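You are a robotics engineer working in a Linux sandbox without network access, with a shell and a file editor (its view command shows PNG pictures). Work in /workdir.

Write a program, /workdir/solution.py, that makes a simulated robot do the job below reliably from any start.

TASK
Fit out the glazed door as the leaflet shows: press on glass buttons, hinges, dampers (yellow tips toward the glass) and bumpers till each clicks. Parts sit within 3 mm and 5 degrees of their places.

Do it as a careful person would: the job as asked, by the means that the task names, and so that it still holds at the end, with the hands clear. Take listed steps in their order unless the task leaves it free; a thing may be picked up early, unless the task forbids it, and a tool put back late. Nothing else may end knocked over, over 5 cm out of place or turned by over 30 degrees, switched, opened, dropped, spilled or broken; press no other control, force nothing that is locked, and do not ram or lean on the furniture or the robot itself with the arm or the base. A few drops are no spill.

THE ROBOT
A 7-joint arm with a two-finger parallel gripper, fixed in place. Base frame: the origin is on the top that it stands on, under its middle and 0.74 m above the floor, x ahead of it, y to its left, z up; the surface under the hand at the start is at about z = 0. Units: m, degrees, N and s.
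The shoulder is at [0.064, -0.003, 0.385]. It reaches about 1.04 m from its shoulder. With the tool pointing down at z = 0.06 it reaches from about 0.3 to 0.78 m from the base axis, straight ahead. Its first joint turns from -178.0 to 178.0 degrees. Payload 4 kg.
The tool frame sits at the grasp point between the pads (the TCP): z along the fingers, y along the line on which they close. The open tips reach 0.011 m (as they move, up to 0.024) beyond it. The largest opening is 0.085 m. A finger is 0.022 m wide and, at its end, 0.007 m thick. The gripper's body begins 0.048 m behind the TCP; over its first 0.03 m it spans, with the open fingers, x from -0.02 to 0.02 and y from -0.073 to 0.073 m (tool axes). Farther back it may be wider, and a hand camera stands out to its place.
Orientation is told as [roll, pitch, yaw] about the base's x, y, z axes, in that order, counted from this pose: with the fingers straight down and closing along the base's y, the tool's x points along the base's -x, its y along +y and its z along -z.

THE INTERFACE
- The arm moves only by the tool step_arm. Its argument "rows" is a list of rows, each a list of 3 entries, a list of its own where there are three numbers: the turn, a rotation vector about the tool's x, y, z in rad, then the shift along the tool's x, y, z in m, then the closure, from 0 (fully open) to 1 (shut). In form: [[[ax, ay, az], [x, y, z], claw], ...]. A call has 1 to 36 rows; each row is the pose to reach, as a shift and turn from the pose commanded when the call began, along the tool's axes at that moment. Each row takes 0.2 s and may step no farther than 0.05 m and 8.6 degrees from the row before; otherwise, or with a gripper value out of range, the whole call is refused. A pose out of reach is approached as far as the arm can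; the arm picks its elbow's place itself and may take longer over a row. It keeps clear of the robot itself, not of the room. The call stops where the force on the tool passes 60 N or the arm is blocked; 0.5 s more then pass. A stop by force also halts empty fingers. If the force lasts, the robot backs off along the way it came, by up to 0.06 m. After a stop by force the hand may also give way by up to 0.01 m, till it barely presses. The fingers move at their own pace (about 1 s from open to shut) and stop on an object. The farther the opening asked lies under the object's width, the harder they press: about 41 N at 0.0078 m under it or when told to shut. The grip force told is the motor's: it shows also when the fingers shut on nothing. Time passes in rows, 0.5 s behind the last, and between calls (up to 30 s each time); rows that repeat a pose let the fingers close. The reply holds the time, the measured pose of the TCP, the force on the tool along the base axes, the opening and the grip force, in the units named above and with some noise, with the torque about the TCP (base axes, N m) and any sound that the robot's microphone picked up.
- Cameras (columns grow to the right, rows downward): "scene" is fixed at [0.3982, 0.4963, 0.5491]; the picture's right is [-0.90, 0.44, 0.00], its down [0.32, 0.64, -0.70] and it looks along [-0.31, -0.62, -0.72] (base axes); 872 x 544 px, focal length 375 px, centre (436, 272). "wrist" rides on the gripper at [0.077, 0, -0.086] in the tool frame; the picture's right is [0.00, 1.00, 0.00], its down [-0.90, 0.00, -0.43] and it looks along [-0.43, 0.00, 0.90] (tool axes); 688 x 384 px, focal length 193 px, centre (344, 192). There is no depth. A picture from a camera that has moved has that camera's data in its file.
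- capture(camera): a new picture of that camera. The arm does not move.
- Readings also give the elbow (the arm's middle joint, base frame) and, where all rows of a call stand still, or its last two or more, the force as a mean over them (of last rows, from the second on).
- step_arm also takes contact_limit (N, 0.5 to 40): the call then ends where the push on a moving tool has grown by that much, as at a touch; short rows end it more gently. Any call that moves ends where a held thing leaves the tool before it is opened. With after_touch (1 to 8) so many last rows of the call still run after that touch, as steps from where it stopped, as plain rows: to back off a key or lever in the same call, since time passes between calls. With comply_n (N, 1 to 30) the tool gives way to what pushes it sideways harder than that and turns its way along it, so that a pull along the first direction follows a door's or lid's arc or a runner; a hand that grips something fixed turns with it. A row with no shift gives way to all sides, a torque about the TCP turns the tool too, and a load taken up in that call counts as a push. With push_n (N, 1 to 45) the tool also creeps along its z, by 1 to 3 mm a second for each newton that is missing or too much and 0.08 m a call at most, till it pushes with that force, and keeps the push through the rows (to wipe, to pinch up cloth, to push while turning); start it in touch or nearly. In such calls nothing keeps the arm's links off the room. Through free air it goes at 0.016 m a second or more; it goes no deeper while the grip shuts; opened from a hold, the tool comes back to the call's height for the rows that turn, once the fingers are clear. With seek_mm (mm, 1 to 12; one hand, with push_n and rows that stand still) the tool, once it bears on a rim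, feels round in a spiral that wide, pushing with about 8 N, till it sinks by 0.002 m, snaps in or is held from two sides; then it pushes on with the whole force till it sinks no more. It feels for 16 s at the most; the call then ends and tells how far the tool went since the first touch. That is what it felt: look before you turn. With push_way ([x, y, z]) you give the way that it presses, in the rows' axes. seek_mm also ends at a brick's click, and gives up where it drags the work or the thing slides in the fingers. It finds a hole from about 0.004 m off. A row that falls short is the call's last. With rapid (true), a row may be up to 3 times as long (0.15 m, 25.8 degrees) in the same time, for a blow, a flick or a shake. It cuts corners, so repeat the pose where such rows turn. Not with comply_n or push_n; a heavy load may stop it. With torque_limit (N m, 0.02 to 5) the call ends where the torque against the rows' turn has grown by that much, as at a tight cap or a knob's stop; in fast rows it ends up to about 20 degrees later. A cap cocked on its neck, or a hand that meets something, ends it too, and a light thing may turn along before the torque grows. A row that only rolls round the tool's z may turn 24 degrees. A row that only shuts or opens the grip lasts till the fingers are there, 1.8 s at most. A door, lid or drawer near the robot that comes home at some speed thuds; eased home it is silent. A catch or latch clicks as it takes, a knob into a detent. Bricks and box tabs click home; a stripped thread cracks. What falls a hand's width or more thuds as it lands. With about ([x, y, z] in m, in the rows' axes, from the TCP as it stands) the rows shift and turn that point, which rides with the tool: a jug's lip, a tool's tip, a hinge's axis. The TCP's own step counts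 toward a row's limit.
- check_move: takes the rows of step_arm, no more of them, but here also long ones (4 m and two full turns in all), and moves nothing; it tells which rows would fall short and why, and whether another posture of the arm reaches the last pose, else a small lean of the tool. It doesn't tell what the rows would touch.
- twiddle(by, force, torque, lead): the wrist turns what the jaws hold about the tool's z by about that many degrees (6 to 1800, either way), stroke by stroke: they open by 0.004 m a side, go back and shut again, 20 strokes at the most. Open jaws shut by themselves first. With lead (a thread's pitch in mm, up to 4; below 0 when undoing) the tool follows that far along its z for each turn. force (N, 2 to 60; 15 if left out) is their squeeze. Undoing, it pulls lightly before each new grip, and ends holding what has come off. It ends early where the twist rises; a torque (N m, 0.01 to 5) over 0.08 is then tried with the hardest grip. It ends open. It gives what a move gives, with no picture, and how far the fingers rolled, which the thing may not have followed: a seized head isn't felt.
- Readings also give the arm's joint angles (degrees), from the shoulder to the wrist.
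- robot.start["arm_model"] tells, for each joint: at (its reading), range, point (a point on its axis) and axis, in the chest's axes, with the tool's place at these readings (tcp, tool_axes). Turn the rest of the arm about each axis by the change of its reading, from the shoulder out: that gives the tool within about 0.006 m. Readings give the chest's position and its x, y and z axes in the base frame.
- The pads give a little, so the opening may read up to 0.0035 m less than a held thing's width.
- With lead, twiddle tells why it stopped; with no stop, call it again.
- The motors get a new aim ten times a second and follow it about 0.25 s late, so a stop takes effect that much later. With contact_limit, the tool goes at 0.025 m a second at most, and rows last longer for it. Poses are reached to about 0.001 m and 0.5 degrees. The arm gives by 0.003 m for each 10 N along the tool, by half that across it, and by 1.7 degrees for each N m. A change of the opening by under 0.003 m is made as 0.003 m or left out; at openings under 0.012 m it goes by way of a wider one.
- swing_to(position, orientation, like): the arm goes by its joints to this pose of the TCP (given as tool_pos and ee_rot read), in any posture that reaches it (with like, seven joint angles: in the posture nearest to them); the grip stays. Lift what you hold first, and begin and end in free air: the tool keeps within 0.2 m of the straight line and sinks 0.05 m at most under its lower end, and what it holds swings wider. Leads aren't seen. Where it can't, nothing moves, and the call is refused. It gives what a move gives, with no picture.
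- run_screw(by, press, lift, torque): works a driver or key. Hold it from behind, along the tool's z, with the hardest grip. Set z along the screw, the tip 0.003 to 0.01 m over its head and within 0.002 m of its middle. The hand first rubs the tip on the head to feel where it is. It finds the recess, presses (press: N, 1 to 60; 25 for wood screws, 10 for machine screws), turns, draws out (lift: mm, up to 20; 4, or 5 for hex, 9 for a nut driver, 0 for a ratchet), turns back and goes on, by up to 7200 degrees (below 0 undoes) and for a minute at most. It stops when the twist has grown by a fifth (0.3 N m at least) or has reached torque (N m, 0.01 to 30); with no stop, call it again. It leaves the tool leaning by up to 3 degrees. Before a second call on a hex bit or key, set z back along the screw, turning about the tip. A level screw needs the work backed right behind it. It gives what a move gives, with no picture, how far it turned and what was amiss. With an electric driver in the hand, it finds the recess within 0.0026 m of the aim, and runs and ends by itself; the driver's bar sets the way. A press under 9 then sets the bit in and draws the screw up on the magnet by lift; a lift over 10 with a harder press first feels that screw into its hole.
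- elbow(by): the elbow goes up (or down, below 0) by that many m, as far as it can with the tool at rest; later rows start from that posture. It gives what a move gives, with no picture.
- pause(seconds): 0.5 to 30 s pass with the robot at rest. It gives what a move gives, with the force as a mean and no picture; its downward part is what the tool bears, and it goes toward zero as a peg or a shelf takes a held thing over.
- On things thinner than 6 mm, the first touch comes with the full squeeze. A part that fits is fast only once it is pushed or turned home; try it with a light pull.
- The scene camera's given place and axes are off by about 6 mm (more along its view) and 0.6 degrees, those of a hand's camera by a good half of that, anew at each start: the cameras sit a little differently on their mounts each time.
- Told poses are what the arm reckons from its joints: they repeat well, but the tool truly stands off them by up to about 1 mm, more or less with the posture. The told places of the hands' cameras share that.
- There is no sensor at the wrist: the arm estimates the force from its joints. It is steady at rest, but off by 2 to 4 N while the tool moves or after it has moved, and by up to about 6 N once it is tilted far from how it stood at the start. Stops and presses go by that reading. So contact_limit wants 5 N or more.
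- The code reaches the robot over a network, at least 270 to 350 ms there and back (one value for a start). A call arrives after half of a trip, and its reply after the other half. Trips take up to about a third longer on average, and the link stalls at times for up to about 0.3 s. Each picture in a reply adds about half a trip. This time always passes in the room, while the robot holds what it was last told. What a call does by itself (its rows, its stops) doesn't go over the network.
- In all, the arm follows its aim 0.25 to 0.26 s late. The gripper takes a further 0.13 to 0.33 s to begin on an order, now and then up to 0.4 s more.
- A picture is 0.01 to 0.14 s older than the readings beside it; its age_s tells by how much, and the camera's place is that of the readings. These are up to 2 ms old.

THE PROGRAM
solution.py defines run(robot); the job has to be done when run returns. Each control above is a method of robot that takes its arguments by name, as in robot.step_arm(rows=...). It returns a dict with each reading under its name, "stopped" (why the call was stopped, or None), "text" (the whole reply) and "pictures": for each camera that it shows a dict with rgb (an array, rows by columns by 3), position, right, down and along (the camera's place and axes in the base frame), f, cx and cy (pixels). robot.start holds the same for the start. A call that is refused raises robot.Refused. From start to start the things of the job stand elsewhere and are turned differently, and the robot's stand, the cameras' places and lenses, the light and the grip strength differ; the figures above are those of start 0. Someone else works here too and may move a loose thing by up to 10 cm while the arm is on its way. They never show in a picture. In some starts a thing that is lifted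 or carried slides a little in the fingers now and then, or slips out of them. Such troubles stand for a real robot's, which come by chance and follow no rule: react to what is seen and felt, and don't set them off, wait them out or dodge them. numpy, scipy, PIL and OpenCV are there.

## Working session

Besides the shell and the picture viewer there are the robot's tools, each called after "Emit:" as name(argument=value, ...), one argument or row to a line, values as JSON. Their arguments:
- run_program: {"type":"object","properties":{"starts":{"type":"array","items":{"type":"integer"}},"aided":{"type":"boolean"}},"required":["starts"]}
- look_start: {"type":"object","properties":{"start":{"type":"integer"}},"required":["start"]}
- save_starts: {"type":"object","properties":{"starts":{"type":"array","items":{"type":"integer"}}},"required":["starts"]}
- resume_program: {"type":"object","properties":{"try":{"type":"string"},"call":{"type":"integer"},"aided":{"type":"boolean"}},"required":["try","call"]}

Start 0 reads:
time_s: 0.0
tool_pos: [0.283, 0.3347, 0.3555]
ee_rot: [0.0, 0.0, 0.0]
force: [0.0, 0.0, 0.0]
wrist_torque: [0.0, 0.0, 0.0]
grip_width: 0.0852
grip_force: 0.1
joint angles: [51.8, 15.9, -5.6, 97.6, 1.7, 66.6, 122.2]
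elbow: [0.1348, 0.087, 0.79]
chest position: [0.0, -0.0001, 0.385]
chest axes: [[1.0, 0.0, 0.0], [0.0, 1.0, 0.0], [0.0, 0.0, 1.0]]
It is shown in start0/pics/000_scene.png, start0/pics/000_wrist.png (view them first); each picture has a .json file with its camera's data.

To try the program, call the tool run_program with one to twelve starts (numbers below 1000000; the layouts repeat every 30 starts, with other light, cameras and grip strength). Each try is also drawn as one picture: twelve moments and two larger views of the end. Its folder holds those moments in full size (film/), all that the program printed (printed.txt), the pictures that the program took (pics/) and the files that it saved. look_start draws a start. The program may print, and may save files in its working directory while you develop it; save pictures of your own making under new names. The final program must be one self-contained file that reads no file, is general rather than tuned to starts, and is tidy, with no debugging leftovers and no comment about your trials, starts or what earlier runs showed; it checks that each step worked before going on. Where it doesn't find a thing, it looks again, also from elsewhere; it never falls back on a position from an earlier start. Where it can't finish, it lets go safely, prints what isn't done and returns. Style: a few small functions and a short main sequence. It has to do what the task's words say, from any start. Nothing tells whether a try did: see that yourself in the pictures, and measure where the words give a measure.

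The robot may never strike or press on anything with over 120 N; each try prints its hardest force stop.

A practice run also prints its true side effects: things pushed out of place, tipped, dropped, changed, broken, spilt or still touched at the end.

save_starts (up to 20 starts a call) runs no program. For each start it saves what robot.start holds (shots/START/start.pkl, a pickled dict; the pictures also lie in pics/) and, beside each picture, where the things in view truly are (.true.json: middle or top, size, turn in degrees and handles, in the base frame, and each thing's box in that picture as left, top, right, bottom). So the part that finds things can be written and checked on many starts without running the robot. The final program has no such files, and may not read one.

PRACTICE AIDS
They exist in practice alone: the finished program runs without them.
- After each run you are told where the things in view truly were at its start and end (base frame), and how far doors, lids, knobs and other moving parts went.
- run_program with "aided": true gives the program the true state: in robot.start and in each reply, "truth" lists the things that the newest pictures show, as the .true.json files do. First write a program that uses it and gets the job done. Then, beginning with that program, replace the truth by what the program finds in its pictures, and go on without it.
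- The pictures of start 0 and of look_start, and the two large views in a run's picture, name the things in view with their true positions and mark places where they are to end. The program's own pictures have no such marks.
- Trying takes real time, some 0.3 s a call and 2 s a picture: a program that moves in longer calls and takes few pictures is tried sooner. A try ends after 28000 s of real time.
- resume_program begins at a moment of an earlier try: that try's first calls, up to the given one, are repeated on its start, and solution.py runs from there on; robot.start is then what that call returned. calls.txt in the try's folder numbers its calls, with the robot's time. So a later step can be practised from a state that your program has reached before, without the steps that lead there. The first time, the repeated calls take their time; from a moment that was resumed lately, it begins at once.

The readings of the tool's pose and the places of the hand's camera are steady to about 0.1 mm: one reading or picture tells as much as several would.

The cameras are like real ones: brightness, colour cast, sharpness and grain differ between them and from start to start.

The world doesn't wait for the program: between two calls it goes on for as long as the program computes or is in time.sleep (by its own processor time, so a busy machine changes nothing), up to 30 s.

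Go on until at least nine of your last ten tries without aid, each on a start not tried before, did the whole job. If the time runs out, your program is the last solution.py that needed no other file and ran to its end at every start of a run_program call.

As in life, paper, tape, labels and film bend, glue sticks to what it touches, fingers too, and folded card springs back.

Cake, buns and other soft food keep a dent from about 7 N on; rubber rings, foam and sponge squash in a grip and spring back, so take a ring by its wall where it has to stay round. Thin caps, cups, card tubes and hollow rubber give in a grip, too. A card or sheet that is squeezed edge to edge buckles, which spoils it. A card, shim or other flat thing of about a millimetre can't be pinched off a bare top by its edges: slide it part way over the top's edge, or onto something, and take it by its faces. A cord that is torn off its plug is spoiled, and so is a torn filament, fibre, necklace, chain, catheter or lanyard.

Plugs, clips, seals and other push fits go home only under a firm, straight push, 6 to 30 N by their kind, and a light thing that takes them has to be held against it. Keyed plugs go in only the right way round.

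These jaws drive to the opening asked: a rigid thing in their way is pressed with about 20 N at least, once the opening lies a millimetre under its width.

```bash
cd /workdir; ls -laR . | head -50; cat start0/pics/*.json; nproc; free -g; python3 -c "import cv2, scipy, numpy; print(cv2.__version__, scipy.__version__, numpy.__version__)"
```

```text
.:
total 16
drwxr-xr-x  4 agent agent 4096 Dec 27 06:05 .
drwxr-xr-x 22 root  root  4096 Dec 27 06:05 ..
drwxr-xr-x  2 agent agent 4096 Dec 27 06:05 pics
drwxr-xr-x  3 agent agent 4096 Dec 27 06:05 start0

./pics:
total 8
drwxr-xr-x 2 agent agent 4096 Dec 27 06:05 .
drwxr-xr-x 4 agent agent 4096 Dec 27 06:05 ..

./start0:
total 12
drwxr-xr-x 3 agent agent 4096 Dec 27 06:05 .
drwxr-xr-x 4 agent agent 4096 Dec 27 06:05 ..
drwxr-xr-x 2 agent agent 4096 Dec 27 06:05 pics

./start0/pics:
total 1116
drwxr-xr-x 2 agent agent   4096 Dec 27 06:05 .
drwxr-xr-x 3 agent agent   4096 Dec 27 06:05 ..
-rw-r--r-- 1 agent agent    197 Jan  1  1970 000_scene.json
-rw-r--r-- 1 agent agent 703015 Jan  1  1970 000_scene.png
-rw-r--r-- 1 agent agent    195 Jan  1  1970 000_wrist.json
-rw-r--r-- 1 agent agent 418645 Jan  1  1970 000_wrist.png
{"position": [0.3982, 0.4963, 0.5491], "right": [-0.8962, 0.4437, 0.0], "down": [0.3181, 0.6427, -0.697], "along": [-0.3092, -0.6246, -0.7171], "f": 374.9, "cx": 436.0, "cy": 272.0, "age_s": 0.051}{"position": [0.2057, 0.3345, 0.4412], "right": [-0.0005, 1.0, 0.0001], "down": [0.9032, 0.0004, 0.4292], "along": [0.4292, 0.0003, -0.9032], "f": 192.6, "cx": 344.0, "cy": 192.0, "age_s": 0.019}2
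               total        used        free      shared  buff/cache   available
Mem:               3           0           3           0           0           3
Swap:              0           0           0
4.12.0 1.16.1 2.3.5
```

View /workdir/start0/pics/000_scene.png

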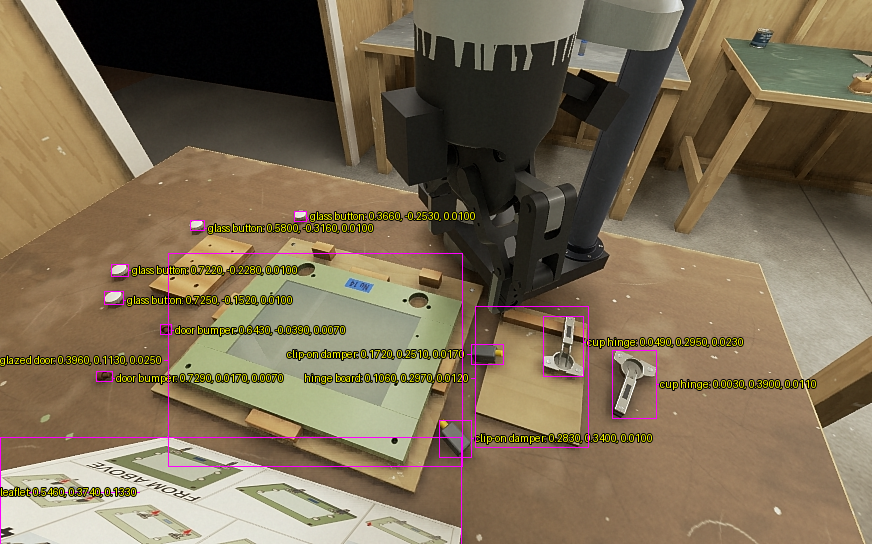

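View /workdir/start0/pics/000_wrist.png

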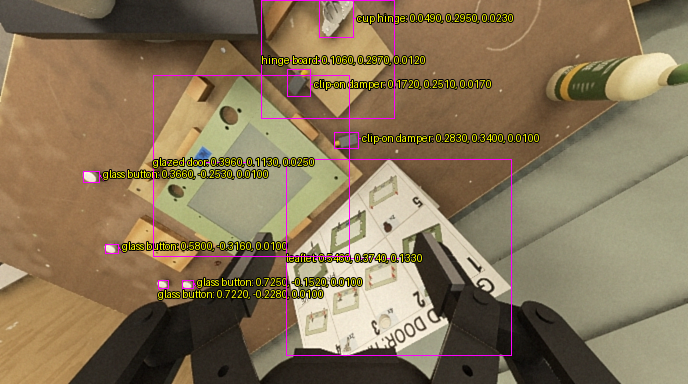

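Emit:
save_starts(
  starts=[0,1,2,3,4,5,6,7,8,9,10,11,12,13,14,15,16,17,18,19],
)

```text
shots/0: start.pkl, pics/000_scene.true.json, pics/000_wrist.true.json
shots/1: start.pkl, pics/000_scene.true.json, pics/000_wrist.true.json
shots/2: start.pkl, pics/000_scene.true.json, pics/000_wrist.true.json
shots/3: start.pkl, pics/000_scene.true.json, pics/000_wrist.true.json
shots/4: start.pkl, pics/000_scene.true.json, pics/000_wrist.true.json
shots/5: start.pkl, pics/000_scene.true.json, pics/000_wrist.true.json
shots/6: start.pkl, pics/000_scene.true.json, pics/000_wrist.true.json
shots/7: start.pkl, pics/000_scene.true.json, pics/000_wrist.true.json
shots/8: start.pkl, pics/000_scene.true.json, pics/000_wrist.true.json
shots/9: start.pkl, pics/000_scene.true.json, pics/000_wrist.true.json
shots/10: start.pkl, pics/000_scene.true.json, pics/000_wrist.true.json
shots/11: start.pkl, pics/000_scene.true.json, pics/000_wrist.true.json
shots/12: start.pkl, pics/000_scene.true.json, pics/000_wrist.true.json
shots/13: start.pkl, pics/000_scene.true.json, pics/000_wrist.true.json
shots/14: start.pkl, pics/000_scene.true.json, pics/000_wrist.true.json
shots/15: start.pkl, pics/000_scene.true.json, pics/000_wrist.true.json
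shots/16: start.pkl, pics/000_scene.true.json, pics/000_wrist.true.json
shots/17: start.pkl, pics/000_scene.true.json, pics/000_wrist.true.json
shots/18: start.pkl, pics/000_scene.true.json, pics/000_wrist.true.json
shots/19: start.pkl, pics/000_scene.true.json, pics/000_wrist.true.json
```

Emit:
look_start(
  start=1,
)

```text
time_s: 0.0
tool_pos: [0.4172, -0.3477, 0.3233]
ee_rot: [0.0, 0.0, -0.1]
force: [0.0, 0.0, 0.0]
wrist_torque: [0.0, 0.0, 0.0]
grip_width: 0.0852
grip_force: 0.1
joint angles: [-41.5, 29.4, 4.7, 82.7, -2.5, 68.0, -133.6]
elbow: [0.2121, -0.141, 0.751]
chest position: [-0.0001, 0.0001, 0.3849]
chest axes: [[1.0, 0.0, 0.0], [0.0, 1.0, 0.0], [0.0, 0.0, 1.0]]
pictures: runs/002_start1/pics/000_scene.png, runs/002_start1/pics/000_wrist.png
```

```bash
cd /workdir; cat shots/0/pics/000_scene.true.json; echo; cat shots/0/pics/000_wrist.true.json; echo; ls shots/0 shots/0/pics; python3 -c "
import pickle
s=pickle.load(open('shots/0/start.pkl','rb'))
for k,v in s.items():
    if k!='pictures': print(k,':',v)
print({k:{a:(b if a!='rgb' else b.shape) for a,b in v.items()} for k,v in s['pictures'].items()})
"
```

```text
{"time_s": 0.0, "things": [{"name": "glass button", "centre": [0.722, -0.228, 0.01], "size": [0.026, 0.026, 0.02], "yaw": 151.0, "tilt": 0, "foot_top_z": [0.0, 0.02], "box": [111, 264, 128, 276]}, {"name": "glass button", "centre": [0.725, -0.152, 0.01], "size": [0.026, 0.026, 0.02], "yaw": -65.0, "tilt": 0, "foot_top_z": [0.0, 0.02], "box": [104, 291, 123, 304]}, {"name": "glass button", "centre": [0.366, -0.253, 0.01], "size": [0.026, 0.026, 0.02], "yaw": -82.0, "tilt": 0, "foot_top_z": [0.0, 0.02], "box": [294, 211, 306, 221]}, {"name": "glass button", "centre": [0.58, -0.316, 0.01], "size": [0.026, 0.026, 0.02], "yaw": -107.0, "tilt":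 0, "foot_top_z": [0.0, 0.02], "box": [190, 220, 204, 230]}, {"name": "cup hinge", "centre": [0.049, 0.295, 0.023], "size": [0.062, 0.101, 0.03], "yaw": -45.0, "tilt": 0, "foot_top_z": [0.008, 0.038], "box": [543, 316, 583, 376]}, {"name": "cup hinge", "centre": [0.003, 0.39, 0.011], "size": [0.062, 0.101, 0.03], "yaw": 122.0, "tilt": 13, "foot_top_z": [-0.015, 0.037], "box": [612, 350, 656, 418]}, {"name": "clip-on damper", "centre": [0.283, 0.34, 0.01], "size": [0.022, 0.05, 0.02], "yaw": -165.0, "tilt": 0, "foot_top_z": [0.0, 0.02], "box": [439, 420, 471, 457]}, {"name": "clip-on damper", "centre": [0.172, 0.251, 0.017], "size": [0.022, 0.05, 0.02], "yaw": 45.0, "tilt": 20, "foot_top_z": [-0.001, 0.035], "box": [471, 344, 503, 364]}, {"name": "door bumper", "centre": [0.643, -0.039, 0.007], "size": [0.014, 0.014, 0.018], "yaw": 105.0, "tilt": 90, "foot_top_z": [0.0, 0.014], "box": [160, 324, 171, 334]}, {"name": "door bumper", "centre": [0.729, 0.017, 0.007], "size": [0.014, 0.014, 0.018], "yaw": 161.0, "tilt": 90, "foot_top_z": [0.0, 0.014], "box": [96, 371, 112, 381]}, {"name": "leaflet", "centre": [0.546, 0.374, 0.133], "size": [0.42, 0.193, 0.265], "yaw": -41.0, "tilt": 0, "foot_top_z": [0.0, 0.265], "box": [0, 437, 461, 544]}, {"name": "hinge board", "centre": [0.106, 0.297, 0.012], "size": [0.15, 0.22, 0.024], "yaw": -45.0, "tilt": 0, "foot_top_z": [0.0, 0.024], "box": [475, 306, 588, 447]}, {"name": "glazed door", "centre": [0.396, 0.113, 0.025], "size": [0.38, 0.28, 0.019], "yaw": -45.0, "tilt": 0, "foot_top_z": [0.015, 0.034], "box": [168, 253, 462, 466]}]}
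{"time_s": 0.0, "things": [{"name": "glass button", "centre": [0.722, -0.228, 0.01], "size": [0.026, 0.026, 0.02], "yaw": 151.0, "tilt": 0, "foot_top_z": [0.0, 0.02], "box": [158, 280, 168, 288]}, {"name": "glass button", "centre": [0.725, -0.152, 0.01], "size": [0.026, 0.026, 0.02], "yaw": -65.0, "tilt": 0, "foot_top_z": [0.0, 0.02], "box": [182, 280, 193, 288]}, {"name": "glass button", "centre": [0.366, -0.253, 0.01], "size": [0.026, 0.026, 0.02], "yaw": -82.0, "tilt": 0, "foot_top_z": [0.0, 0.02], "box": [83, 171, 99, 182]}, {"name": "glass button", "centre": [0.58, -0.316, 0.01], "size": [0.026, 0.026, 0.02], "yaw": -107.0, "tilt": 0, "foot_top_z": [0.0, 0.02], "box": [105, 244, 118, 253]}, {"name": "cup hinge", "centre": [0.049, 0.295, 0.023], "size": [0.062, 0.101, 0.03], "yaw": -45.0, "tilt": 0, "foot_top_z": [0.008, 0.038], "box": [319, 0, 353, 37]}, {"name": "cup hinge", "centre": [0.003, 0.39, 0.011], "size": [0.062, 0.101, 0.03], "yaw": 122.0, "tilt": 13, "foot_top_z": [-0.015, 0.037]}, {"name": "clip-on damper", "centre": [0.283, 0.34, 0.01], "size": [0.022, 0.05, 0.02], "yaw": -165.0, "tilt": 0, "foot_top_z": [0.0, 0.02], "box": [334, 132, 358, 148]}, {"name": "clip-on damper", "centre": [0.172, 0.251, 0.017], "size": [0.022, 0.05, 0.02], "yaw": 45.0, "tilt": 20, "foot_top_z": [-0.001, 0.035], "box": [287, 69, 310, 96]}, {"name": "door bumper", "centre": [0.643, -0.039, 0.007], "size": [0.014, 0.014, 0.018], "yaw": 105.0, "tilt": 90, "foot_top_z": [0.0, 0.014]}, {"name": "door bumper", "centre": [0.729, 0.017, 0.007], "size": [0.014, 0.014, 0.018], "yaw": 161.0, "tilt": 90, "foot_top_z": [0.0, 0.014]}, {"name": "leaflet", "centre": [0.546, 0.374, 0.133], "size": [0.42, 0.193, 0.265], "yaw": -41.0, "tilt": 0, "foot_top_z": [0.0, 0.265], "box": [286, 159, 511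, 355]}, {"name": "hinge board", "centre": [0.106, 0.297, 0.012], "size": [0.15, 0.22, 0.024], "yaw": -45.0, "tilt": 0, "foot_top_z": [0.0, 0.024], "box": [261, 0, 394, 118]}, {"name": "glazed door", "centre": [0.396, 0.113, 0.025], "size": [0.38, 0.28, 0.019], "yaw": -45.0, "tilt": 0, "foot_top_z": [0.015, 0.034], "box": [153, 75, 349, 256]}]}
shots/0:
pics
start.pkl

shots/0/pics:
000_scene.json
000_scene.png
000_scene.true.json
000_wrist.json
000_wrist.png
000_wrist.true.json
stopped : None
text : time_s: 0.0
tool_pos: [0.283, 0.3347, 0.3555]
ee_rot: [0.0, 0.0, 0.0]
force: [0.0, 0.0, 0.0]
wrist_torque: [0.0, 0.0, 0.0]
grip_width: 0.0852
grip_force: 0.1
joint angles: [51.8, 15.9, -5.6, 97.6, 1.7, 66.6, 122.2]
elbow: [0.1348, 0.087, 0.79]
chest position: [0.0, -0.0001, 0.385]
chest axes: [[1.0, 0.0, 0.0], [0.0, 1.0, 0.0], [0.0, 0.0, 1.0]]
time_s : 0.0
tool_pos : [0.283, 0.3347, 0.3555]
ee_rot : [0.0, 0.0, 0.0]
force : [0.0, 0.0, 0.0]
wrist_torque : [0.0, 0.0, 0.0]
grip_width : 0.0852
grip_force : 0.1
joint angles : [51.8, 15.9, -5.6, 97.6, 1.7, 66.6, 122.2]
elbow : [0.1348, 0.087, 0.79]
chest position : [0.0, -0.0001, 0.385]
chest axes : [[1.0, 0.0, 0.0], [0.0, 1.0, 0.0], [0.0, 0.0, 1.0]]
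arm_model : {'at': [51.83, 15.87, -5.56, 97.59, 1.65, 66.6, 122.17], 'range': [[-175.0, 175.0], [-126.0, 126.0], [-175.0, 175.0], [2.0, 145.0], [-175.0, 175.0], [-117.0, 117.0], [-175.0, 175.0]], 'point': [[0.06, 0.0, -0.1283], [0.0642, -0.0033, 0.0], [0.1048, 0.038, 0.2024], [0.135, 0.0867, 0.4049], [0.2315, 0.2521, 0.3223], [0.2831, 0.3345, 0.2803], [0.283, 0.3346, 0.1128]], 'axis': [[0.0, 0.0, 1.0], [-0.7862, 0.618, 0.0], [-0.1691, -0.215, -0.9619], [-0.8401, 0.5418, 0.0265], [-0.4886, -0.777, 0.397], [-0.8465, 0.5324, 0.0001], [0.0, -0.0002, 1.0]], 'slides': [False, False, False, False, False, False, False], 'tcp': [0.283, 0.3346, -0.0292], 'tool_axes': [[-1.0, -0.0001, 0.0], [-0.0001, 1.0, 0.0002], [0.0, 0.0002, -1.0]]}
{'scene': {'position': array([0.3982, 0.4963, 0.5491]), 'right': array([-0.8962,  0.4437,  0.    ]), 'down': array([ 0.3181,  0.6427, -0.697 ]), 'along': array([-0.3092, -0.6246, -0.7171]), 'f': 374.9, 'cx': 436.0, 'cy': 272.0, 'age_s': 0.051, 'rgb': (544, 872, 3)}, 'wrist': {'position': array([0.2057, 0.3345, 0.4412]), 'right': array([-5.e-04,  1.e+00,  1.e-04]), 'down': array([9.032e-01, 4.000e-04, 4.292e-01]), 'along': array([ 4.292e-01,  3.000e-04, -9.032e-01]), 'f': 192.6, 'cx': 344.0, 'cy': 192.0, 'age_s': 0.019, 'rgb': (384, 688, 3)}}
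```

View /workdir/runs/002_start1/pics/000_scene.png

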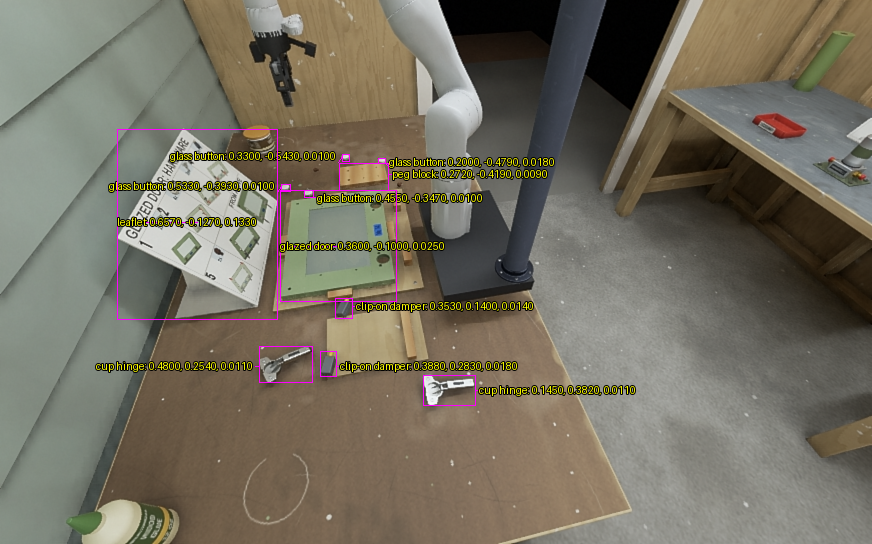

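Emit:
save_starts(
  starts=[20,21,22,23,24,25,26,27,28,29],
)

```text
shots/20: start.pkl, pics/000_scene.true.json, pics/000_wrist.true.json
shots/21: start.pkl, pics/000_scene.true.json, pics/000_wrist.true.json
shots/22: start.pkl, pics/000_scene.true.json, pics/000_wrist.true.json
shots/23: start.pkl, pics/000_scene.true.json, pics/000_wrist.true.json
shots/24: start.pkl, pics/000_scene.true.json, pics/000_wrist.true.json
shots/25: start.pkl, pics/000_scene.true.json, pics/000_wrist.true.json
shots/26: start.pkl, pics/000_scene.true.json, pics/000_wrist.true.json
shots/27: start.pkl, pics/000_scene.true.json, pics/000_wrist.true.json
shots/28: start.pkl, pics/000_scene.true.json, pics/000_wrist.true.json
shots/29: start.pkl, pics/000_scene.true.json, pics/000_wrist.true.json
```

```bash
cd /workdir; mkdir -p v; cat > m.py <<'E'
import pickle,cv2,numpy as np,json
for g in range(5):
    ims=[]
    for s in range(g*6,g*6+6):
        st=pickle.load(open(f'shots/{s}/start.pkl','rb'))
        im=st['pictures']['scene']['rgb'][:,:,::-1].copy()
        cv2.putText(im,str(s),(10,30),0,1,(0,255,255),2)
        ims.append(im)
    cv2.imwrite(f'v/sc{g}.jpg',np.vstack([np.hstack(ims[i:i+2]) for i in (0,2,4)]))
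for s in range(30):
    st=pickle.load(open(f'shots/{s}/start.pkl','rb'))
    T={}
    for c in ('scene','wrist'):
        for t in json.load(open(f'shots/{s}/pics/000_{c}.true.json'))['things']:
            T[(t['name'],tuple(t['centre']))]=t
    print('==',s,st['tool_pos'],'cam',st['pictures']['scene']['position'],st['pictures']['scene']['f'],st['pictures']['wrist']['f'], 'sh',st['arm_model']['point'][1], st['chest position'])
    for k in sorted(T):
        t=T[k]; print('   ',t['name'],t['centre'],t['size'] if t['name'] in('glazed door','hinge board','peg block','leaflet') or s==0 else '',t['yaw'],t['tilt'], 'r=%.2f'%np.hypot(*t['centre'][:2]))
E
python3 m.py > v/all.txt; head -150 v/all.txt
```

```text
== 0 [0.283, 0.3347, 0.3555] cam [0.3982 0.4963 0.5491] 374.9 192.6 sh [0.0642, -0.0033, 0.0] [0.0, -0.0001, 0.385]
    clip-on damper [0.172, 0.251, 0.017] [0.022, 0.05, 0.02] 45.0 20 r=0.30
    clip-on damper [0.283, 0.34, 0.01] [0.022, 0.05, 0.02] -165.0 0 r=0.44
    cup hinge [0.003, 0.39, 0.011] [0.062, 0.101, 0.03] 122.0 13 r=0.39
    cup hinge [0.049, 0.295, 0.023] [0.062, 0.101, 0.03] -45.0 0 r=0.30
    door bumper [0.643, -0.039, 0.007] [0.014, 0.014, 0.018] 105.0 90 r=0.64
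    door bumper [0.729, 0.017, 0.007] [0.014, 0.014, 0.018] 161.0 90 r=0.73
    glass button [0.366, -0.253, 0.01] [0.026, 0.026, 0.02] -82.0 0 r=0.44
    glass button [0.58, -0.316, 0.01] [0.026, 0.026, 0.02] -107.0 0 r=0.66
    glass button [0.722, -0.228, 0.01] [0.026, 0.026, 0.02] 151.0 0 r=0.76
    glass button [0.725, -0.152, 0.01] [0.026, 0.026, 0.02] -65.0 0 r=0.74
    glazed door [0.396, 0.113, 0.025] [0.38, 0.28, 0.019] -45.0 0 r=0.41
    hinge board [0.106, 0.297, 0.012] [0.15, 0.22, 0.024] -45.0 0 r=0.32
    leaflet [0.546, 0.374, 0.133] [0.42, 0.193, 0.265] -41.0 0 r=0.66
== 1 [0.4172, -0.3477, 0.3233] cam [0.2192 0.6463 0.7088] 343.1 192.6 sh [0.0564, -0.004, 0.0] [-0.0001, 0.0001, 0.3849]
    clip-on damper [0.353, 0.14, 0.014]  158.0 16 r=0.38
    clip-on damper [0.388, 0.283, 0.018]  165.0 0 r=0.48
    cup hinge [0.145, 0.382, 0.011]  -90.0 13 r=0.41
    cup hinge [0.48, 0.254, 0.011]  -66.0 13 r=0.54
    door bumper [0.435, -0.492, 0.007]  171.0 90 r=0.66
    glass button [0.2, -0.479, 0.018]  9.0 5 r=0.52
    glass button [0.33, -0.543, 0.01]  -114.0 0 r=0.64
    glass button [0.455, -0.347, 0.01]  -37.0 0 r=0.57
    glass button [0.533, -0.393, 0.01]  6.0 0 r=0.66
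    glazed door [0.36, -0.1, 0.025] [0.38, 0.28, 0.019] -90.0 0 r=0.37
    leaflet [0.657, -0.127, 0.133] [0.42, 0.193, 0.265] -91.0 0 r=0.67
    peg block [0.272, -0.419, 0.009] [0.11, 0.16, 0.018] -88.0 0 r=0.50
== 2 [0.4592, 0.024, 0.3469] cam [0.0494 0.4971 0.5482] 291.7 192.6 sh [0.0563, -0.0039, 0.0] [0.0, -0.0, 0.3849]
    clip-on damper [-0.011, 0.378, 0.018]  -36.0 0 r=0.38
    clip-on damper [0.203, 0.442, 0.01]  68.0 0 r=0.49
    cup hinge [0.036, 0.296, 0.023]  -46.0 0 r=0.30
    cup hinge [0.045, 0.502, 0.013]  -18.0 7 r=0.50
    door bumper [0.354, -0.277, 0.007]  117.0 90 r=0.45
    door bumper [0.603, 0.04, 0.007]  -22.0 90 r=0.60
    glass button [0.393, -0.195, 0.01]  -179.0 0 r=0.44
    glass button [0.541, -0.278, 0.01]  153.0 0 r=0.61
    glass button [0.64, -0.187, 0.01]  -148.0 0 r=0.67
    glass button [0.67, 0.072, 0.01]  32.0 0 r=0.67
    glazed door [0.361, 0.149, 0.025] [0.38, 0.28, 0.019] -45.0 0 r=0.39
    peg block [0.537, -0.134, 0.009] [0.11, 0.16, 0.018] -45.0 0 r=0.55
== 3 [0.536, -0.0907, 0.2717] cam [0.2191 0.4968 0.7085] 342.7 192.6 sh [0.0615, -0.0051, 0.0] [-0.0001, -0.0001, 0.3848]
    clip-on damper [0.29, 0.22, 0.01]  156.0 0 r=0.36
    clip-on damper [0.559, 0.075, 0.01]  -82.0 0 r=0.56
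    cup hinge [0.185, 0.234, 0.011]  -102.0 13 r=0.30
    cup hinge [0.244, 0.046, 0.023]  -90.0 0 r=0.25
    glass button [0.217, -0.678, 0.01]  -35.0 0 r=0.71
    glass button [0.319, -0.497, 0.01]  92.0 0 r=0.59
    glass button [0.448, -0.507, 0.01]  -25.0 0 r=0.68
    glass button [0.452, -0.567, 0.01]  -35.0 0 r=0.73
    glazed door [0.36, -0.25, 0.025] [0.38, 0.28, 0.019] -90.0 0 r=0.44
    hinge board [0.285, 0.085, 0.012] [0.15, 0.22, 0.024] -90.0 0 r=0.30
    leaflet [0.655, -0.256, 0.133] [0.42, 0.193, 0.265] -92.0 0 r=0.70
== 4 [0.5491, -0.1789, 0.3059] cam [ 0.3973 -0.6472  0.7089] 305.2 192.6 sh [0.0603, -0.0054, 0.0] [0.0001, 0.0, 0.3849]
    clip-on damper [0.386, 0.228, 0.014]  -12.0 23 r=0.45
    clip-on damper [0.524, 0.239, 0.01]  110.0 0 r=0.58
    cup hinge [0.221, 0.205, 0.023]  -91.0 0 r=0.30
    cup hinge [0.223, 0.283, 0.023]  -91.0 0 r=0.36
    door bumper [0.071, -0.35, 0.007]  -52.0 90 r=0.36
    door bumper [0.469, -0.524, 0.007]  65.0 90 r=0.70
    glass button [0.198, -0.369, 0.018]  168.0 0 r=0.42
    glass button [0.354, -0.532, 0.01]  11.0 0 r=0.64
    glass button [0.391, -0.324, 0.008]  -114.0 44 r=0.51
    glass button [0.414, -0.377, 0.01]  51.0 0 r=0.56
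    glazed door [0.36, -0.1, 0.025] [0.38, 0.28, 0.019] -90.0 0 r=0.37
    leaflet [0.663, -0.124, 0.133] [0.42, 0.193, 0.265] -88.0 0 r=0.67
== 5 [0.5398, -0.0691, 0.3151] cam [ 0.0534 -0.4966  0.5498] 405.7 192.6 sh [0.0621, -0.0049, 0.0] [-0.0, 0.0001, 0.3847]
    clip-on damper [0.233, 0.683, 0.01]  56.0 0 r=0.72
    clip-on damper [0.483, 0.484, 0.01]  100.0 0 r=0.68
    cup hinge [0.218, 0.49, 0.023]  -92.0 0 r=0.54
    cup hinge [0.5, 0.618, 0.011]  -37.0 13 r=0.79
    door bumper [0.065, -0.171, 0.007]  -62.0 90 r=0.18
    door bumper [0.45, -0.136, 0.007]  -166.0 90 r=0.47
    glass button [0.316, -0.207, 0.01]  23.0 0 r=0.38
    glass button [0.368, -0.132, 0.01]  52.0 180 r=0.39
    glass button [0.392, -0.104, 0.008]  -139.0 44 r=0.41
    glass button [0.401, -0.032, 0.01]  129.0 0 r=0.40
    glazed door [0.36, 0.2, 0.025] [0.38, 0.28, 0.019] -90.0 0 r=0.41
    leaflet [0.652, 0.206, 0.133] [0.42, 0.193, 0.265] -90.0 0 r=0.68
    peg block [0.235, -0.12, 0.009] [0.11, 0.16, 0.018] -93.0 0 r=0.26
    tub of wood filler [0.645, -0.4, 0.034]  -77.0 0 r=0.76
== 6 [0.4046, 0.3623, 0.2877] cam [0.0511 0.4969 0.5484] 357.0 192.6 sh [0.0638, -0.0038, 0.0] [0.0001, -0.0001, 0.3848]
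    clip-on damper [0.193, 0.292, 0.014]  -84.0 15 r=0.35
    clip-on damper [0.23, 0.384, 0.01]  -15.0 0 r=0.45
    cup hinge [0.015, 0.394, 0.014]  -161.0 16 r=0.39
    cup hinge [0.202, 0.502, 0.011]  134.0 13 r=0.54
    door bumper [0.353, -0.223, 0.007]  155.0 90 r=0.42
    door bumper [0.36, -0.165, 0.009]  -151.0 180 r=0.40
    glass button [0.545, -0.09, 0.01]  124.0 0 r=0.55
    glass button [0.6, -0.36, 0.01]  -36.0 0 r=0.70
    glass button [0.68, -0.199, 0.01]  -37.0 0 r=0.71
    glass button [0.687, 0.025, 0.01]  145.0 0 r=0.69
    glazed door [0.396, 0.113, 0.025] [0.38, 0.28, 0.019] -45.0 0 r=0.41
    leaflet [0.608, 0.335, 0.133] [0.42, 0.193, 0.265] -45.0 0 r=0.69
== 7 [0.4762, -0.2621, 0.3553] cam [ 0.2223 -0.497   0.5488] 329.7 192.6 sh [0.0584, -0.0051, 0.0] [-0.0002, -0.0, 0.3847]
    clip-on damper [0.394, 0.298, 0.01]  157.0 0 r=0.49
    clip-on damper [0.399, 0.408, 0.01]  18.0 0 r=0.57
    cup hinge [0.189, 0.28, 0.023]  -82.0 0 r=0.34
    cup hinge [0.249, 0.421, 0.011]  -78.0 13 r=0.49
    door bumper [0.07, -0.236, 0.007]  106.0 90 r=0.25
    door bumper [0.283, -0.463, 0.007]  151.0 90 r=0.54
    glass button [0.132, -0.304, 0.01]  162.0 0 r=0.33
    glass button [0.192, -0.236, 0.01]  14.0 0 r=0.30
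    glass button [0.413, -0.396, 0.01]  -117.0 0 r=0.57
    glass button [0.492, -0.279, 0.01]  123.0 0 r=0.57
    glazed door [0.36, 0.0, 0.025] [0.38, 0.28, 0.019] -90.0 0 r=0.36
    leaflet [0.658, -0.025, 0.133] [0.42, 0.193, 0.265] -89.0 0 r=0.66
    peg block [0.285, -0.325, 0.009] [0.11, 0.16, 0.018] -90.0 0 r=0.43
== 8 [0.5417, -0.0415, 0.2728] cam [0.2206 0.6461 0.5489] 350.2 192.6 sh [0.0621, -0.0049, 0.0] [0.0, -0.0, 0.3849]
    clip-on damper [0.07, 0.304, 0.018]  110.0 0 r=0.31
    clip-on damper [0.238, 0.282, 0.01]  -31.0 0 r=0.37
    cup hinge [0.021, 0.46, 0.011]  -121.0 13 r=0.46
    cup hinge [0.264, 0.473, 0.011]  -135.0 13 r=0.54
    door bumper [0.419, -0.219, 0.007]  30.0 90 r=0.47
    door bumper [0.649, -0.229, 0.007]  180.0 90 r=0.69
    glass button [0.447, -0.356, 0.01]  29.0 0 r=0.57
    glass button [0.484, -0.252, 0.01]  -39.0 0 r=0.55
    glass button [0.55, -0.091, 0.01]  141.0 0 r=0.56
    glass button [0.645, -0.012, 0.01]  13.0 0 r=0.65
    glazed door [0.396, 0.113, 0.025] [0.38, 0.28, 0.019] -45.0 0 r=0.41
    leaflet [0.642, 0.295, 0.133] [0.42, 0.193, 0.265] -43.0 0 r=0.71
    peg block [0.573, -0.17, 0.009] [0.11, 0.16, 0.018] -45.0 0 r=0.60
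== 9 [0.2182, -0.3631, 0.2751] cam [0.2185 0.4963 0.5489] 344.8 192.6 sh [0.0552, -0.0025, 0.0] [-0.0001, 0.0, 0.3848]
    clip-on damper [0.434, 0.185, 0.01]  149.0 0 r=0.47
    clip-on damper [0.524, 0.2, 0.01]  -8.0 0 r=0.56
    cup hinge [0.148, 0.344, 0.013]  64.0 6 r=0.37
    cup hinge [0.34, 0.245, 0.019]  86.0 13 r=0.42
    door bumper [0.164, -0.491, 0.007]  -174.0 90 r=0.52
    door bumper [0.323, -0.354, 0.007]  -118.0 90 r=0.48
    glass button [0.072, -0.408, 0.01]  -74.0 0 r=0.41
    glass button [0.387, -0.575, 0.01]  79.0 0 r=0.69
    glass button [0.421, -0.363, 0.01]  74.0 0 r=0.56
    glass button [0.476, -0.49, 0.01]  14.0 0 r=0.68
    glazed door [0.36, -0.1, 0.025] [0.38, 0.28, 0.019] -90.0 0 r=0.37
    peg block [0.285, -0.425, 0.009] [0.11, 0.16, 0.018] -90.0 0 r=0.51
== 10 [0.4625, -0.2007, 0.2836] cam [0.0518 0.6477 0.7082] 291.7 192.6 sh [0.0594, -0.0053, 0.0] [-0.0, -0.0002, 0.3848]
    clip-on damper [0.005, 0.338, 0.018]  -17.0 0 r=0.34
    clip-on damper [0.098, 0.325, 0.018]  -33.0 0 r=0.34
    cup hinge [-0.038, 0.515, 0.011]  -166.0 13 r=0.52
    cup hinge [0.209, 0.453, 0.011]  151.0 13 r=0.50
    door bumper [0.263, -0.167, 0.007]  -123.0 90 r=0.31
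    door bumper [0.596, 0.039, 0.007]  -23.0 90 r=0.60
    glass button [0.285, -0.221, 0.01]  124.0 0 r=0.36
    glass button [0.416, -0.21, 0.01]  60.0 0 r=0.47
    glass button [0.514, -0.252, 0.01]  -139.0 0 r=0.57
    glass button [0.602, -0.152, 0.01]  -129.0 180 r=0.62
    peg block [0.526, -0.089, 0.009] [0.11, 0.16, 0.018] -51.0 0 r=0.53
== 11 [0.5211, -0.0543, 0.2896] cam [0.2202 0.6462 0.7088] 439.0 192.6 sh [0.0624, -0.0048, 0.0] [0.0001, -0.0, 0.3848]
    clip-on damper [0.336, 0.433, 0.01]  -47.0 0 r=0.55
    clip-on damper [0.383, 0.298, 0.01]  -108.0 0 r=0.49
    cup hinge [0.047, 0.301, 0.011]  -170.0 13 r=0.30
```

View /workdir/v/sc0.jpg

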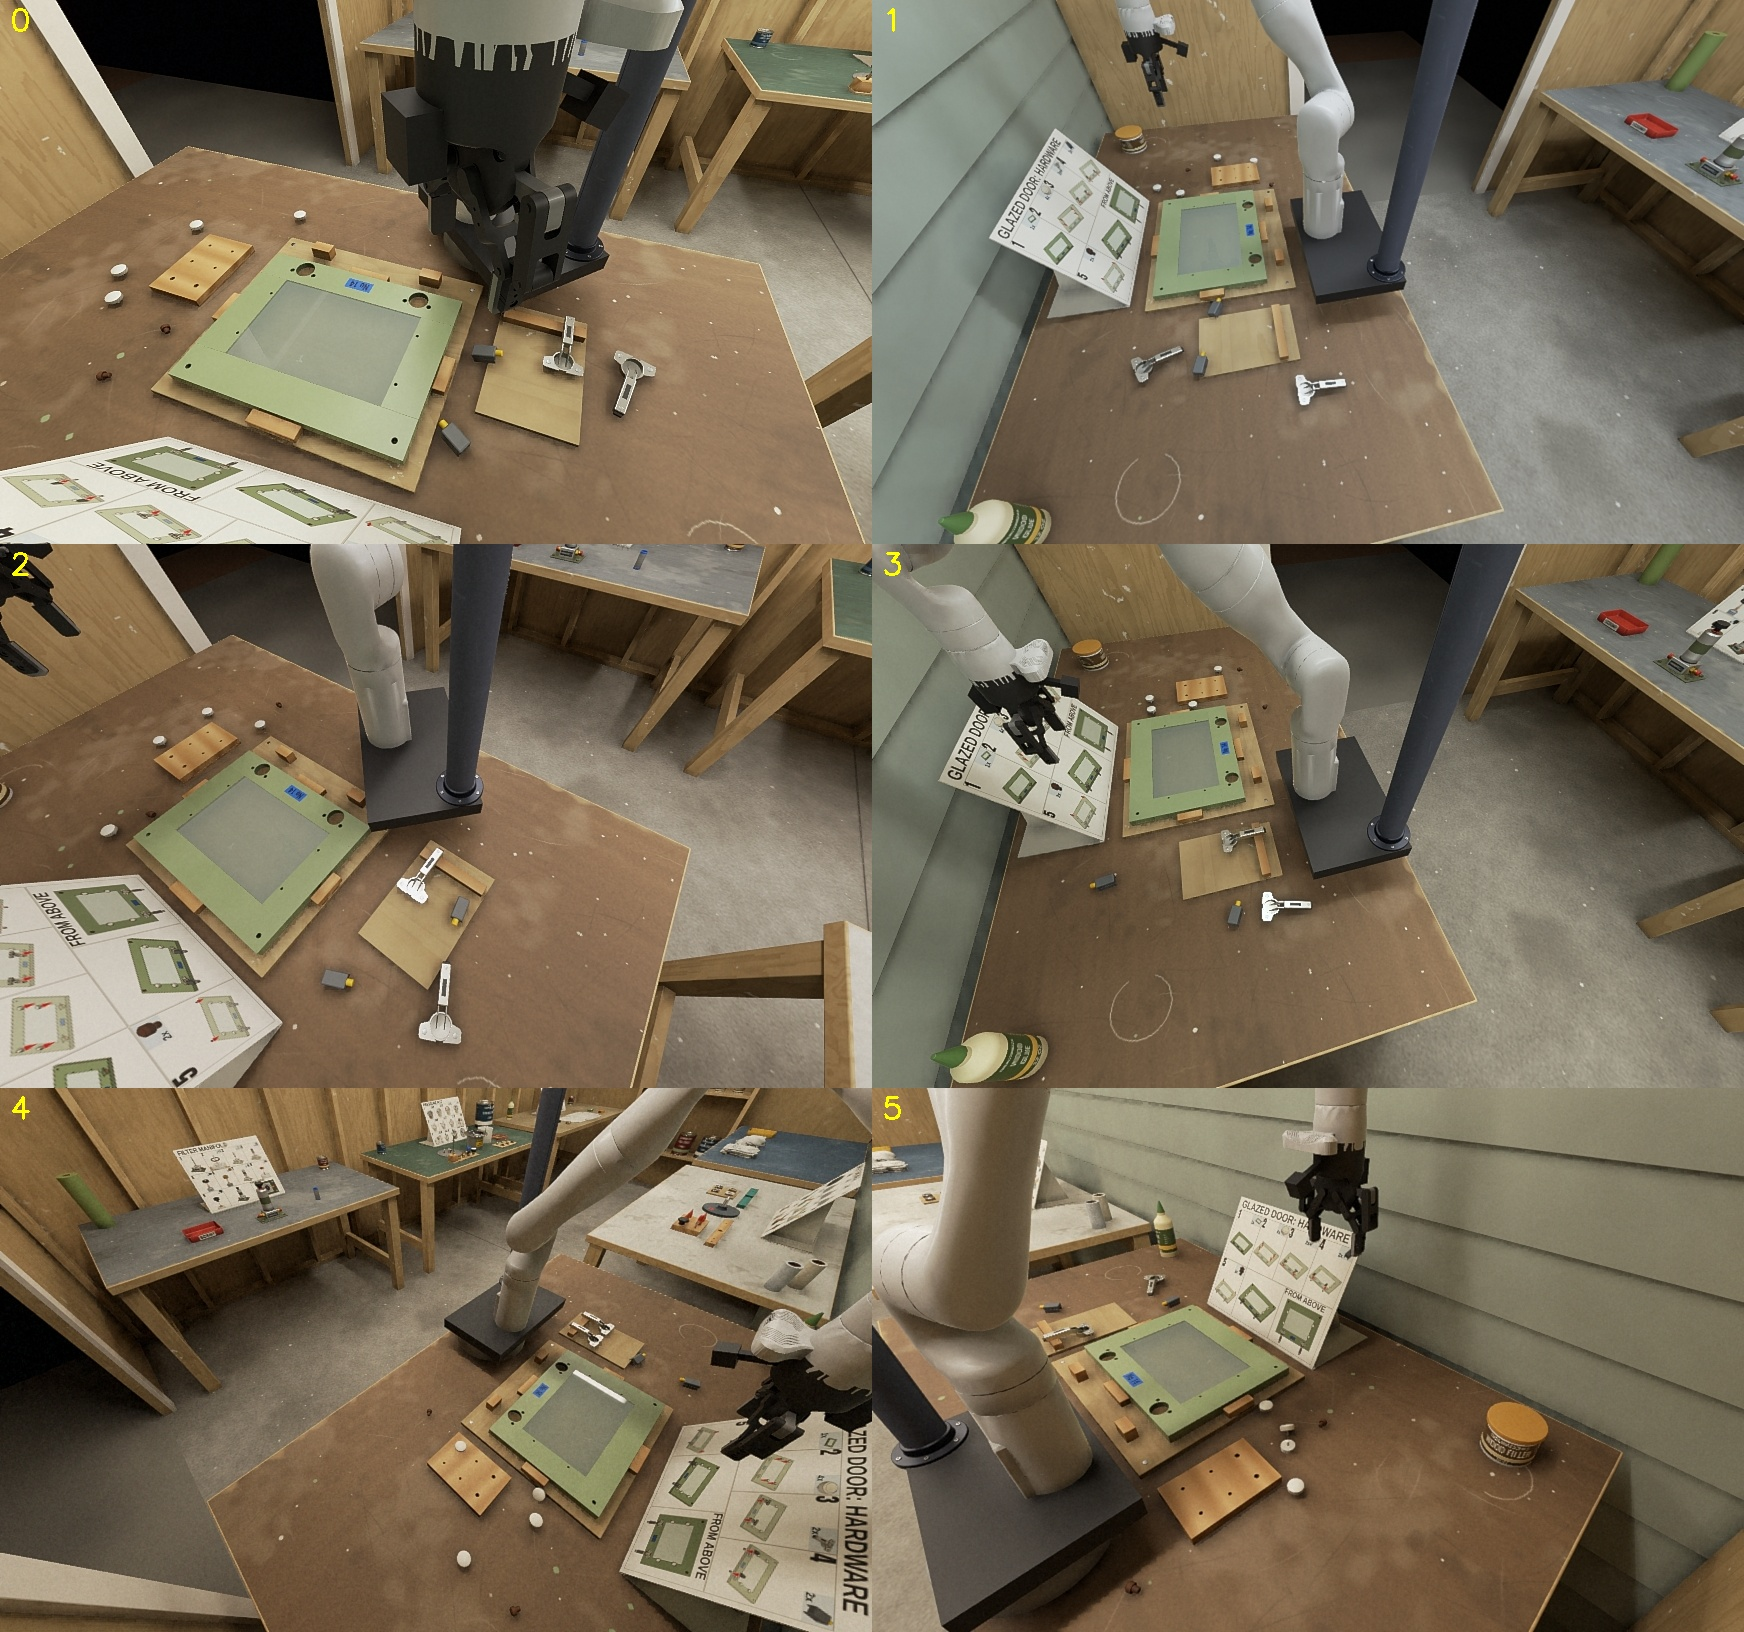

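```bash
cd /workdir; cat > m2.py <<'E'
import pickle,numpy as np,json,collections
D=collections.defaultdict(list)
for s in range(30):
    st=pickle.load(open(f'shots/{s}/start.pkl','rb'))
    T={}
    for c in ('scene','wrist'):
        for t in json.load(open(f'shots/{s}/pics/000_{c}.true.json'))['things']:
            T[(t['name'],tuple(t['centre']))]=t
    for k,t in T.items(): D[t['name']].append((s,t))
for n,L in D.items():
    print('==',n,len(L), set(tuple(t['size']) for s,t in L))
    if n in('glazed door','leaflet'):
        print('  ',' '.join(f"{s}:({t['centre'][0]},{t['centre'][1]},{t['yaw']:.0f})" for s,t in L))
    elif n in ('glass button','door bumper','cup hinge','clip-on damper'):
        C=collections.defaultdict(list)
        for s,t in L: C[(t['tilt'],t['centre'][2])].append(s)
        for k in sorted(C): print('   tilt,z',k,len(C[k]),C[k] if len(C[k])<8 else '')
        r=sorted((round(float(np.hypot(*t['centre'][:2])),2),s) for s,t in L); print('   r',r[:8],r[-8:])
    else: print('  ',[(s,t['centre']) for s,t in L][:4])
E
python3 m2.py
```

```text
== glass button 120 {(0.026, 0.026, 0.02)}
   tilt,z (0, 0.01) 107 
   tilt,z (0, 0.018) 1 [4]
   tilt,z (5, 0.018) 2 [1, 19]
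   tilt,z (44, 0.008) 4 [4, 5, 13, 17]
   tilt,z (180, 0.01) 6 [5, 10, 11, 16, 28, 28]
   r [(0.18, 26), (0.21, 21), (0.29, 25), (0.3, 7), (0.3, 20), (0.33, 7), (0.34, 21), (0.35, 13)] [(0.71, 15), (0.71, 29), (0.73, 3), (0.73, 15), (0.74, 0), (0.74, 29), (0.76, 0), (0.81, 11)]
== cup hinge 60 {(0.062, 0.101, 0.03)}
   tilt,z (0, 0.023) 20 
   tilt,z (6, 0.013) 2 [9, 24]
   tilt,z (7, 0.013) 1 [2]
   tilt,z (10, 0.02) 1 [15]
   tilt,z (13, 0.011) 28 
   tilt,z (13, 0.019) 1 [9]
   tilt,z (14, 0.019) 2 [23, 27]
   tilt,z (16, 0.014) 1 [6]
   tilt,z (20, 0.017) 3 [19, 20, 29]
   tilt,z (29, 0.014) 1 [17]
   r [(0.2, 28), (0.21, 12), (0.24, 11), (0.25, 3), (0.29, 16), (0.29, 17), (0.29, 18), (0.3, 0)] [(0.54, 8), (0.54, 14), (0.55, 25), (0.57, 26), (0.59, 21), (0.6, 21), (0.62, 20), (0.79, 5)]
== clip-on damper 60 {(0.022, 0.05, 0.02)}
   tilt,z (0, 0.01) 36 
   tilt,z (0, 0.018) 13 
   tilt,z (15, 0.014) 1 [6]
   tilt,z (16, 0.014) 1 [1]
   tilt,z (17, 0.015) 1 [28]
   tilt,z (17, 0.017) 1 [18]
   tilt,z (20, 0.014) 1 [23]
   tilt,z (20, 0.017) 1 [0]
   tilt,z (20, 0.018) 1 [24]
   tilt,z (21, 0.014) 1 [19]
   tilt,z (23, 0.014) 3 [4, 26, 27]
   r [(0.3, 0), (0.31, 8), (0.33, 28), (0.34, 10), (0.34, 10), (0.35, 6), (0.35, 14), (0.36, 3)] [(0.58, 4), (0.58, 20), (0.61, 26), (0.64, 13), (0.66, 21), (0.68, 5), (0.68, 26), (0.72, 5)]
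== door bumper 52 {(0.014, 0.014, 0.018)}
   tilt,z (71, 0.006) 2 [26, 29]
   tilt,z (90, 0.007) 49 
   tilt,z (180, 0.009) 1 [6]
   r [(0.18, 5), (0.25, 7), (0.28, 13), (0.28, 18), (0.31, 10), (0.31, 26), (0.34, 23), (0.34, 25)] [(0.69, 8), (0.7, 4), (0.7, 15), (0.73, 0), (0.73, 11), (0.73, 24), (0.77, 11), (0.8, 29)]
== leaflet 23 {(0.42, 0.193, 0.265)}
   0:(0.546,0.374,-41) 1:(0.657,-0.127,-91) 3:(0.655,-0.256,-92) 4:(0.663,-0.124,-88) 5:(0.652,0.206,-90) 6:(0.608,0.335,-45) 7:(0.658,-0.025,-89) 8:(0.642,0.295,-43) 11:(0.638,0.282,-46) 12:(0.667,-0.235,-91) 13:(0.654,0.039,-92) 15:(0.593,-0.134,-89) 16:(0.662,-0.097,-92) 17:(0.558,0.372,-48) 19:(0.649,-0.122,-91) 20:(0.645,0.058,-93) 21:(0.642,0.123,-90) 22:(0.645,-0.184,-94) 23:(0.533,0.387,-47) 24:(0.648,-0.186,-87) 25:(0.664,-0.125,-90) 27:(0.67,-0.139,-90) 28:(0.593,-0.215,-89)
== hinge board 6 {(0.15, 0.22, 0.024)}
   [(0, [0.106, 0.297, 0.012]), (3, [0.285, 0.085, 0.012]), (22, [0.285, 0.235, 0.012]), (23, [0.075, 0.305, 0.012])]
== glazed door 27 {(0.38, 0.28, 0.019)}
   0:(0.396,0.113,-45) 1:(0.36,-0.1,-90) 2:(0.361,0.149,-45) 3:(0.36,-0.25,-90) 4:(0.36,-0.1,-90) 5:(0.36,0.2,-90) 6:(0.396,0.113,-45) 7:(0.36,0.0,-90) 8:(0.396,0.113,-45) 9:(0.36,-0.1,-90) 11:(0.467,0.043,-45) 12:(0.36,-0.15,-90) 13:(0.36,0.0,-90) 14:(0.36,-0.15,-90) 15:(0.31,-0.2,-90) 16:(0.36,-0.1,-90) 17:(0.325,0.184,-45) 18:(0.36,-0.1,-90) 19:(0.36,-0.1,-90) 21:(0.36,0.1,-90) 22:(0.36,-0.1,-90) 23:(0.361,0.148,-45) 24:(0.36,-0.25,-90) 25:(0.36,-0.1,-90) 26:(0.36,0.1,-90) 27:(0.36,-0.1,-90) 28:(0.31,-0.25,-90)
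== peg block 16 {(0.11, 0.16, 0.018)}
   [(1, [0.272, -0.419, 0.009]), (2, [0.537, -0.134, 0.009]), (5, [0.235, -0.12, 0.009]), (7, [0.285, -0.325, 0.009])]
== tub of wood filler 2 {(0.094, 0.094, 0.068)}
   [(5, [0.645, -0.4, 0.034]), (20, [0.645, -0.5, 0.034])]
== wood glue bottle 1 {(0.06, 0.06, 0.185)}
   [(24, [0.665, 0.37, 0.093])]
```

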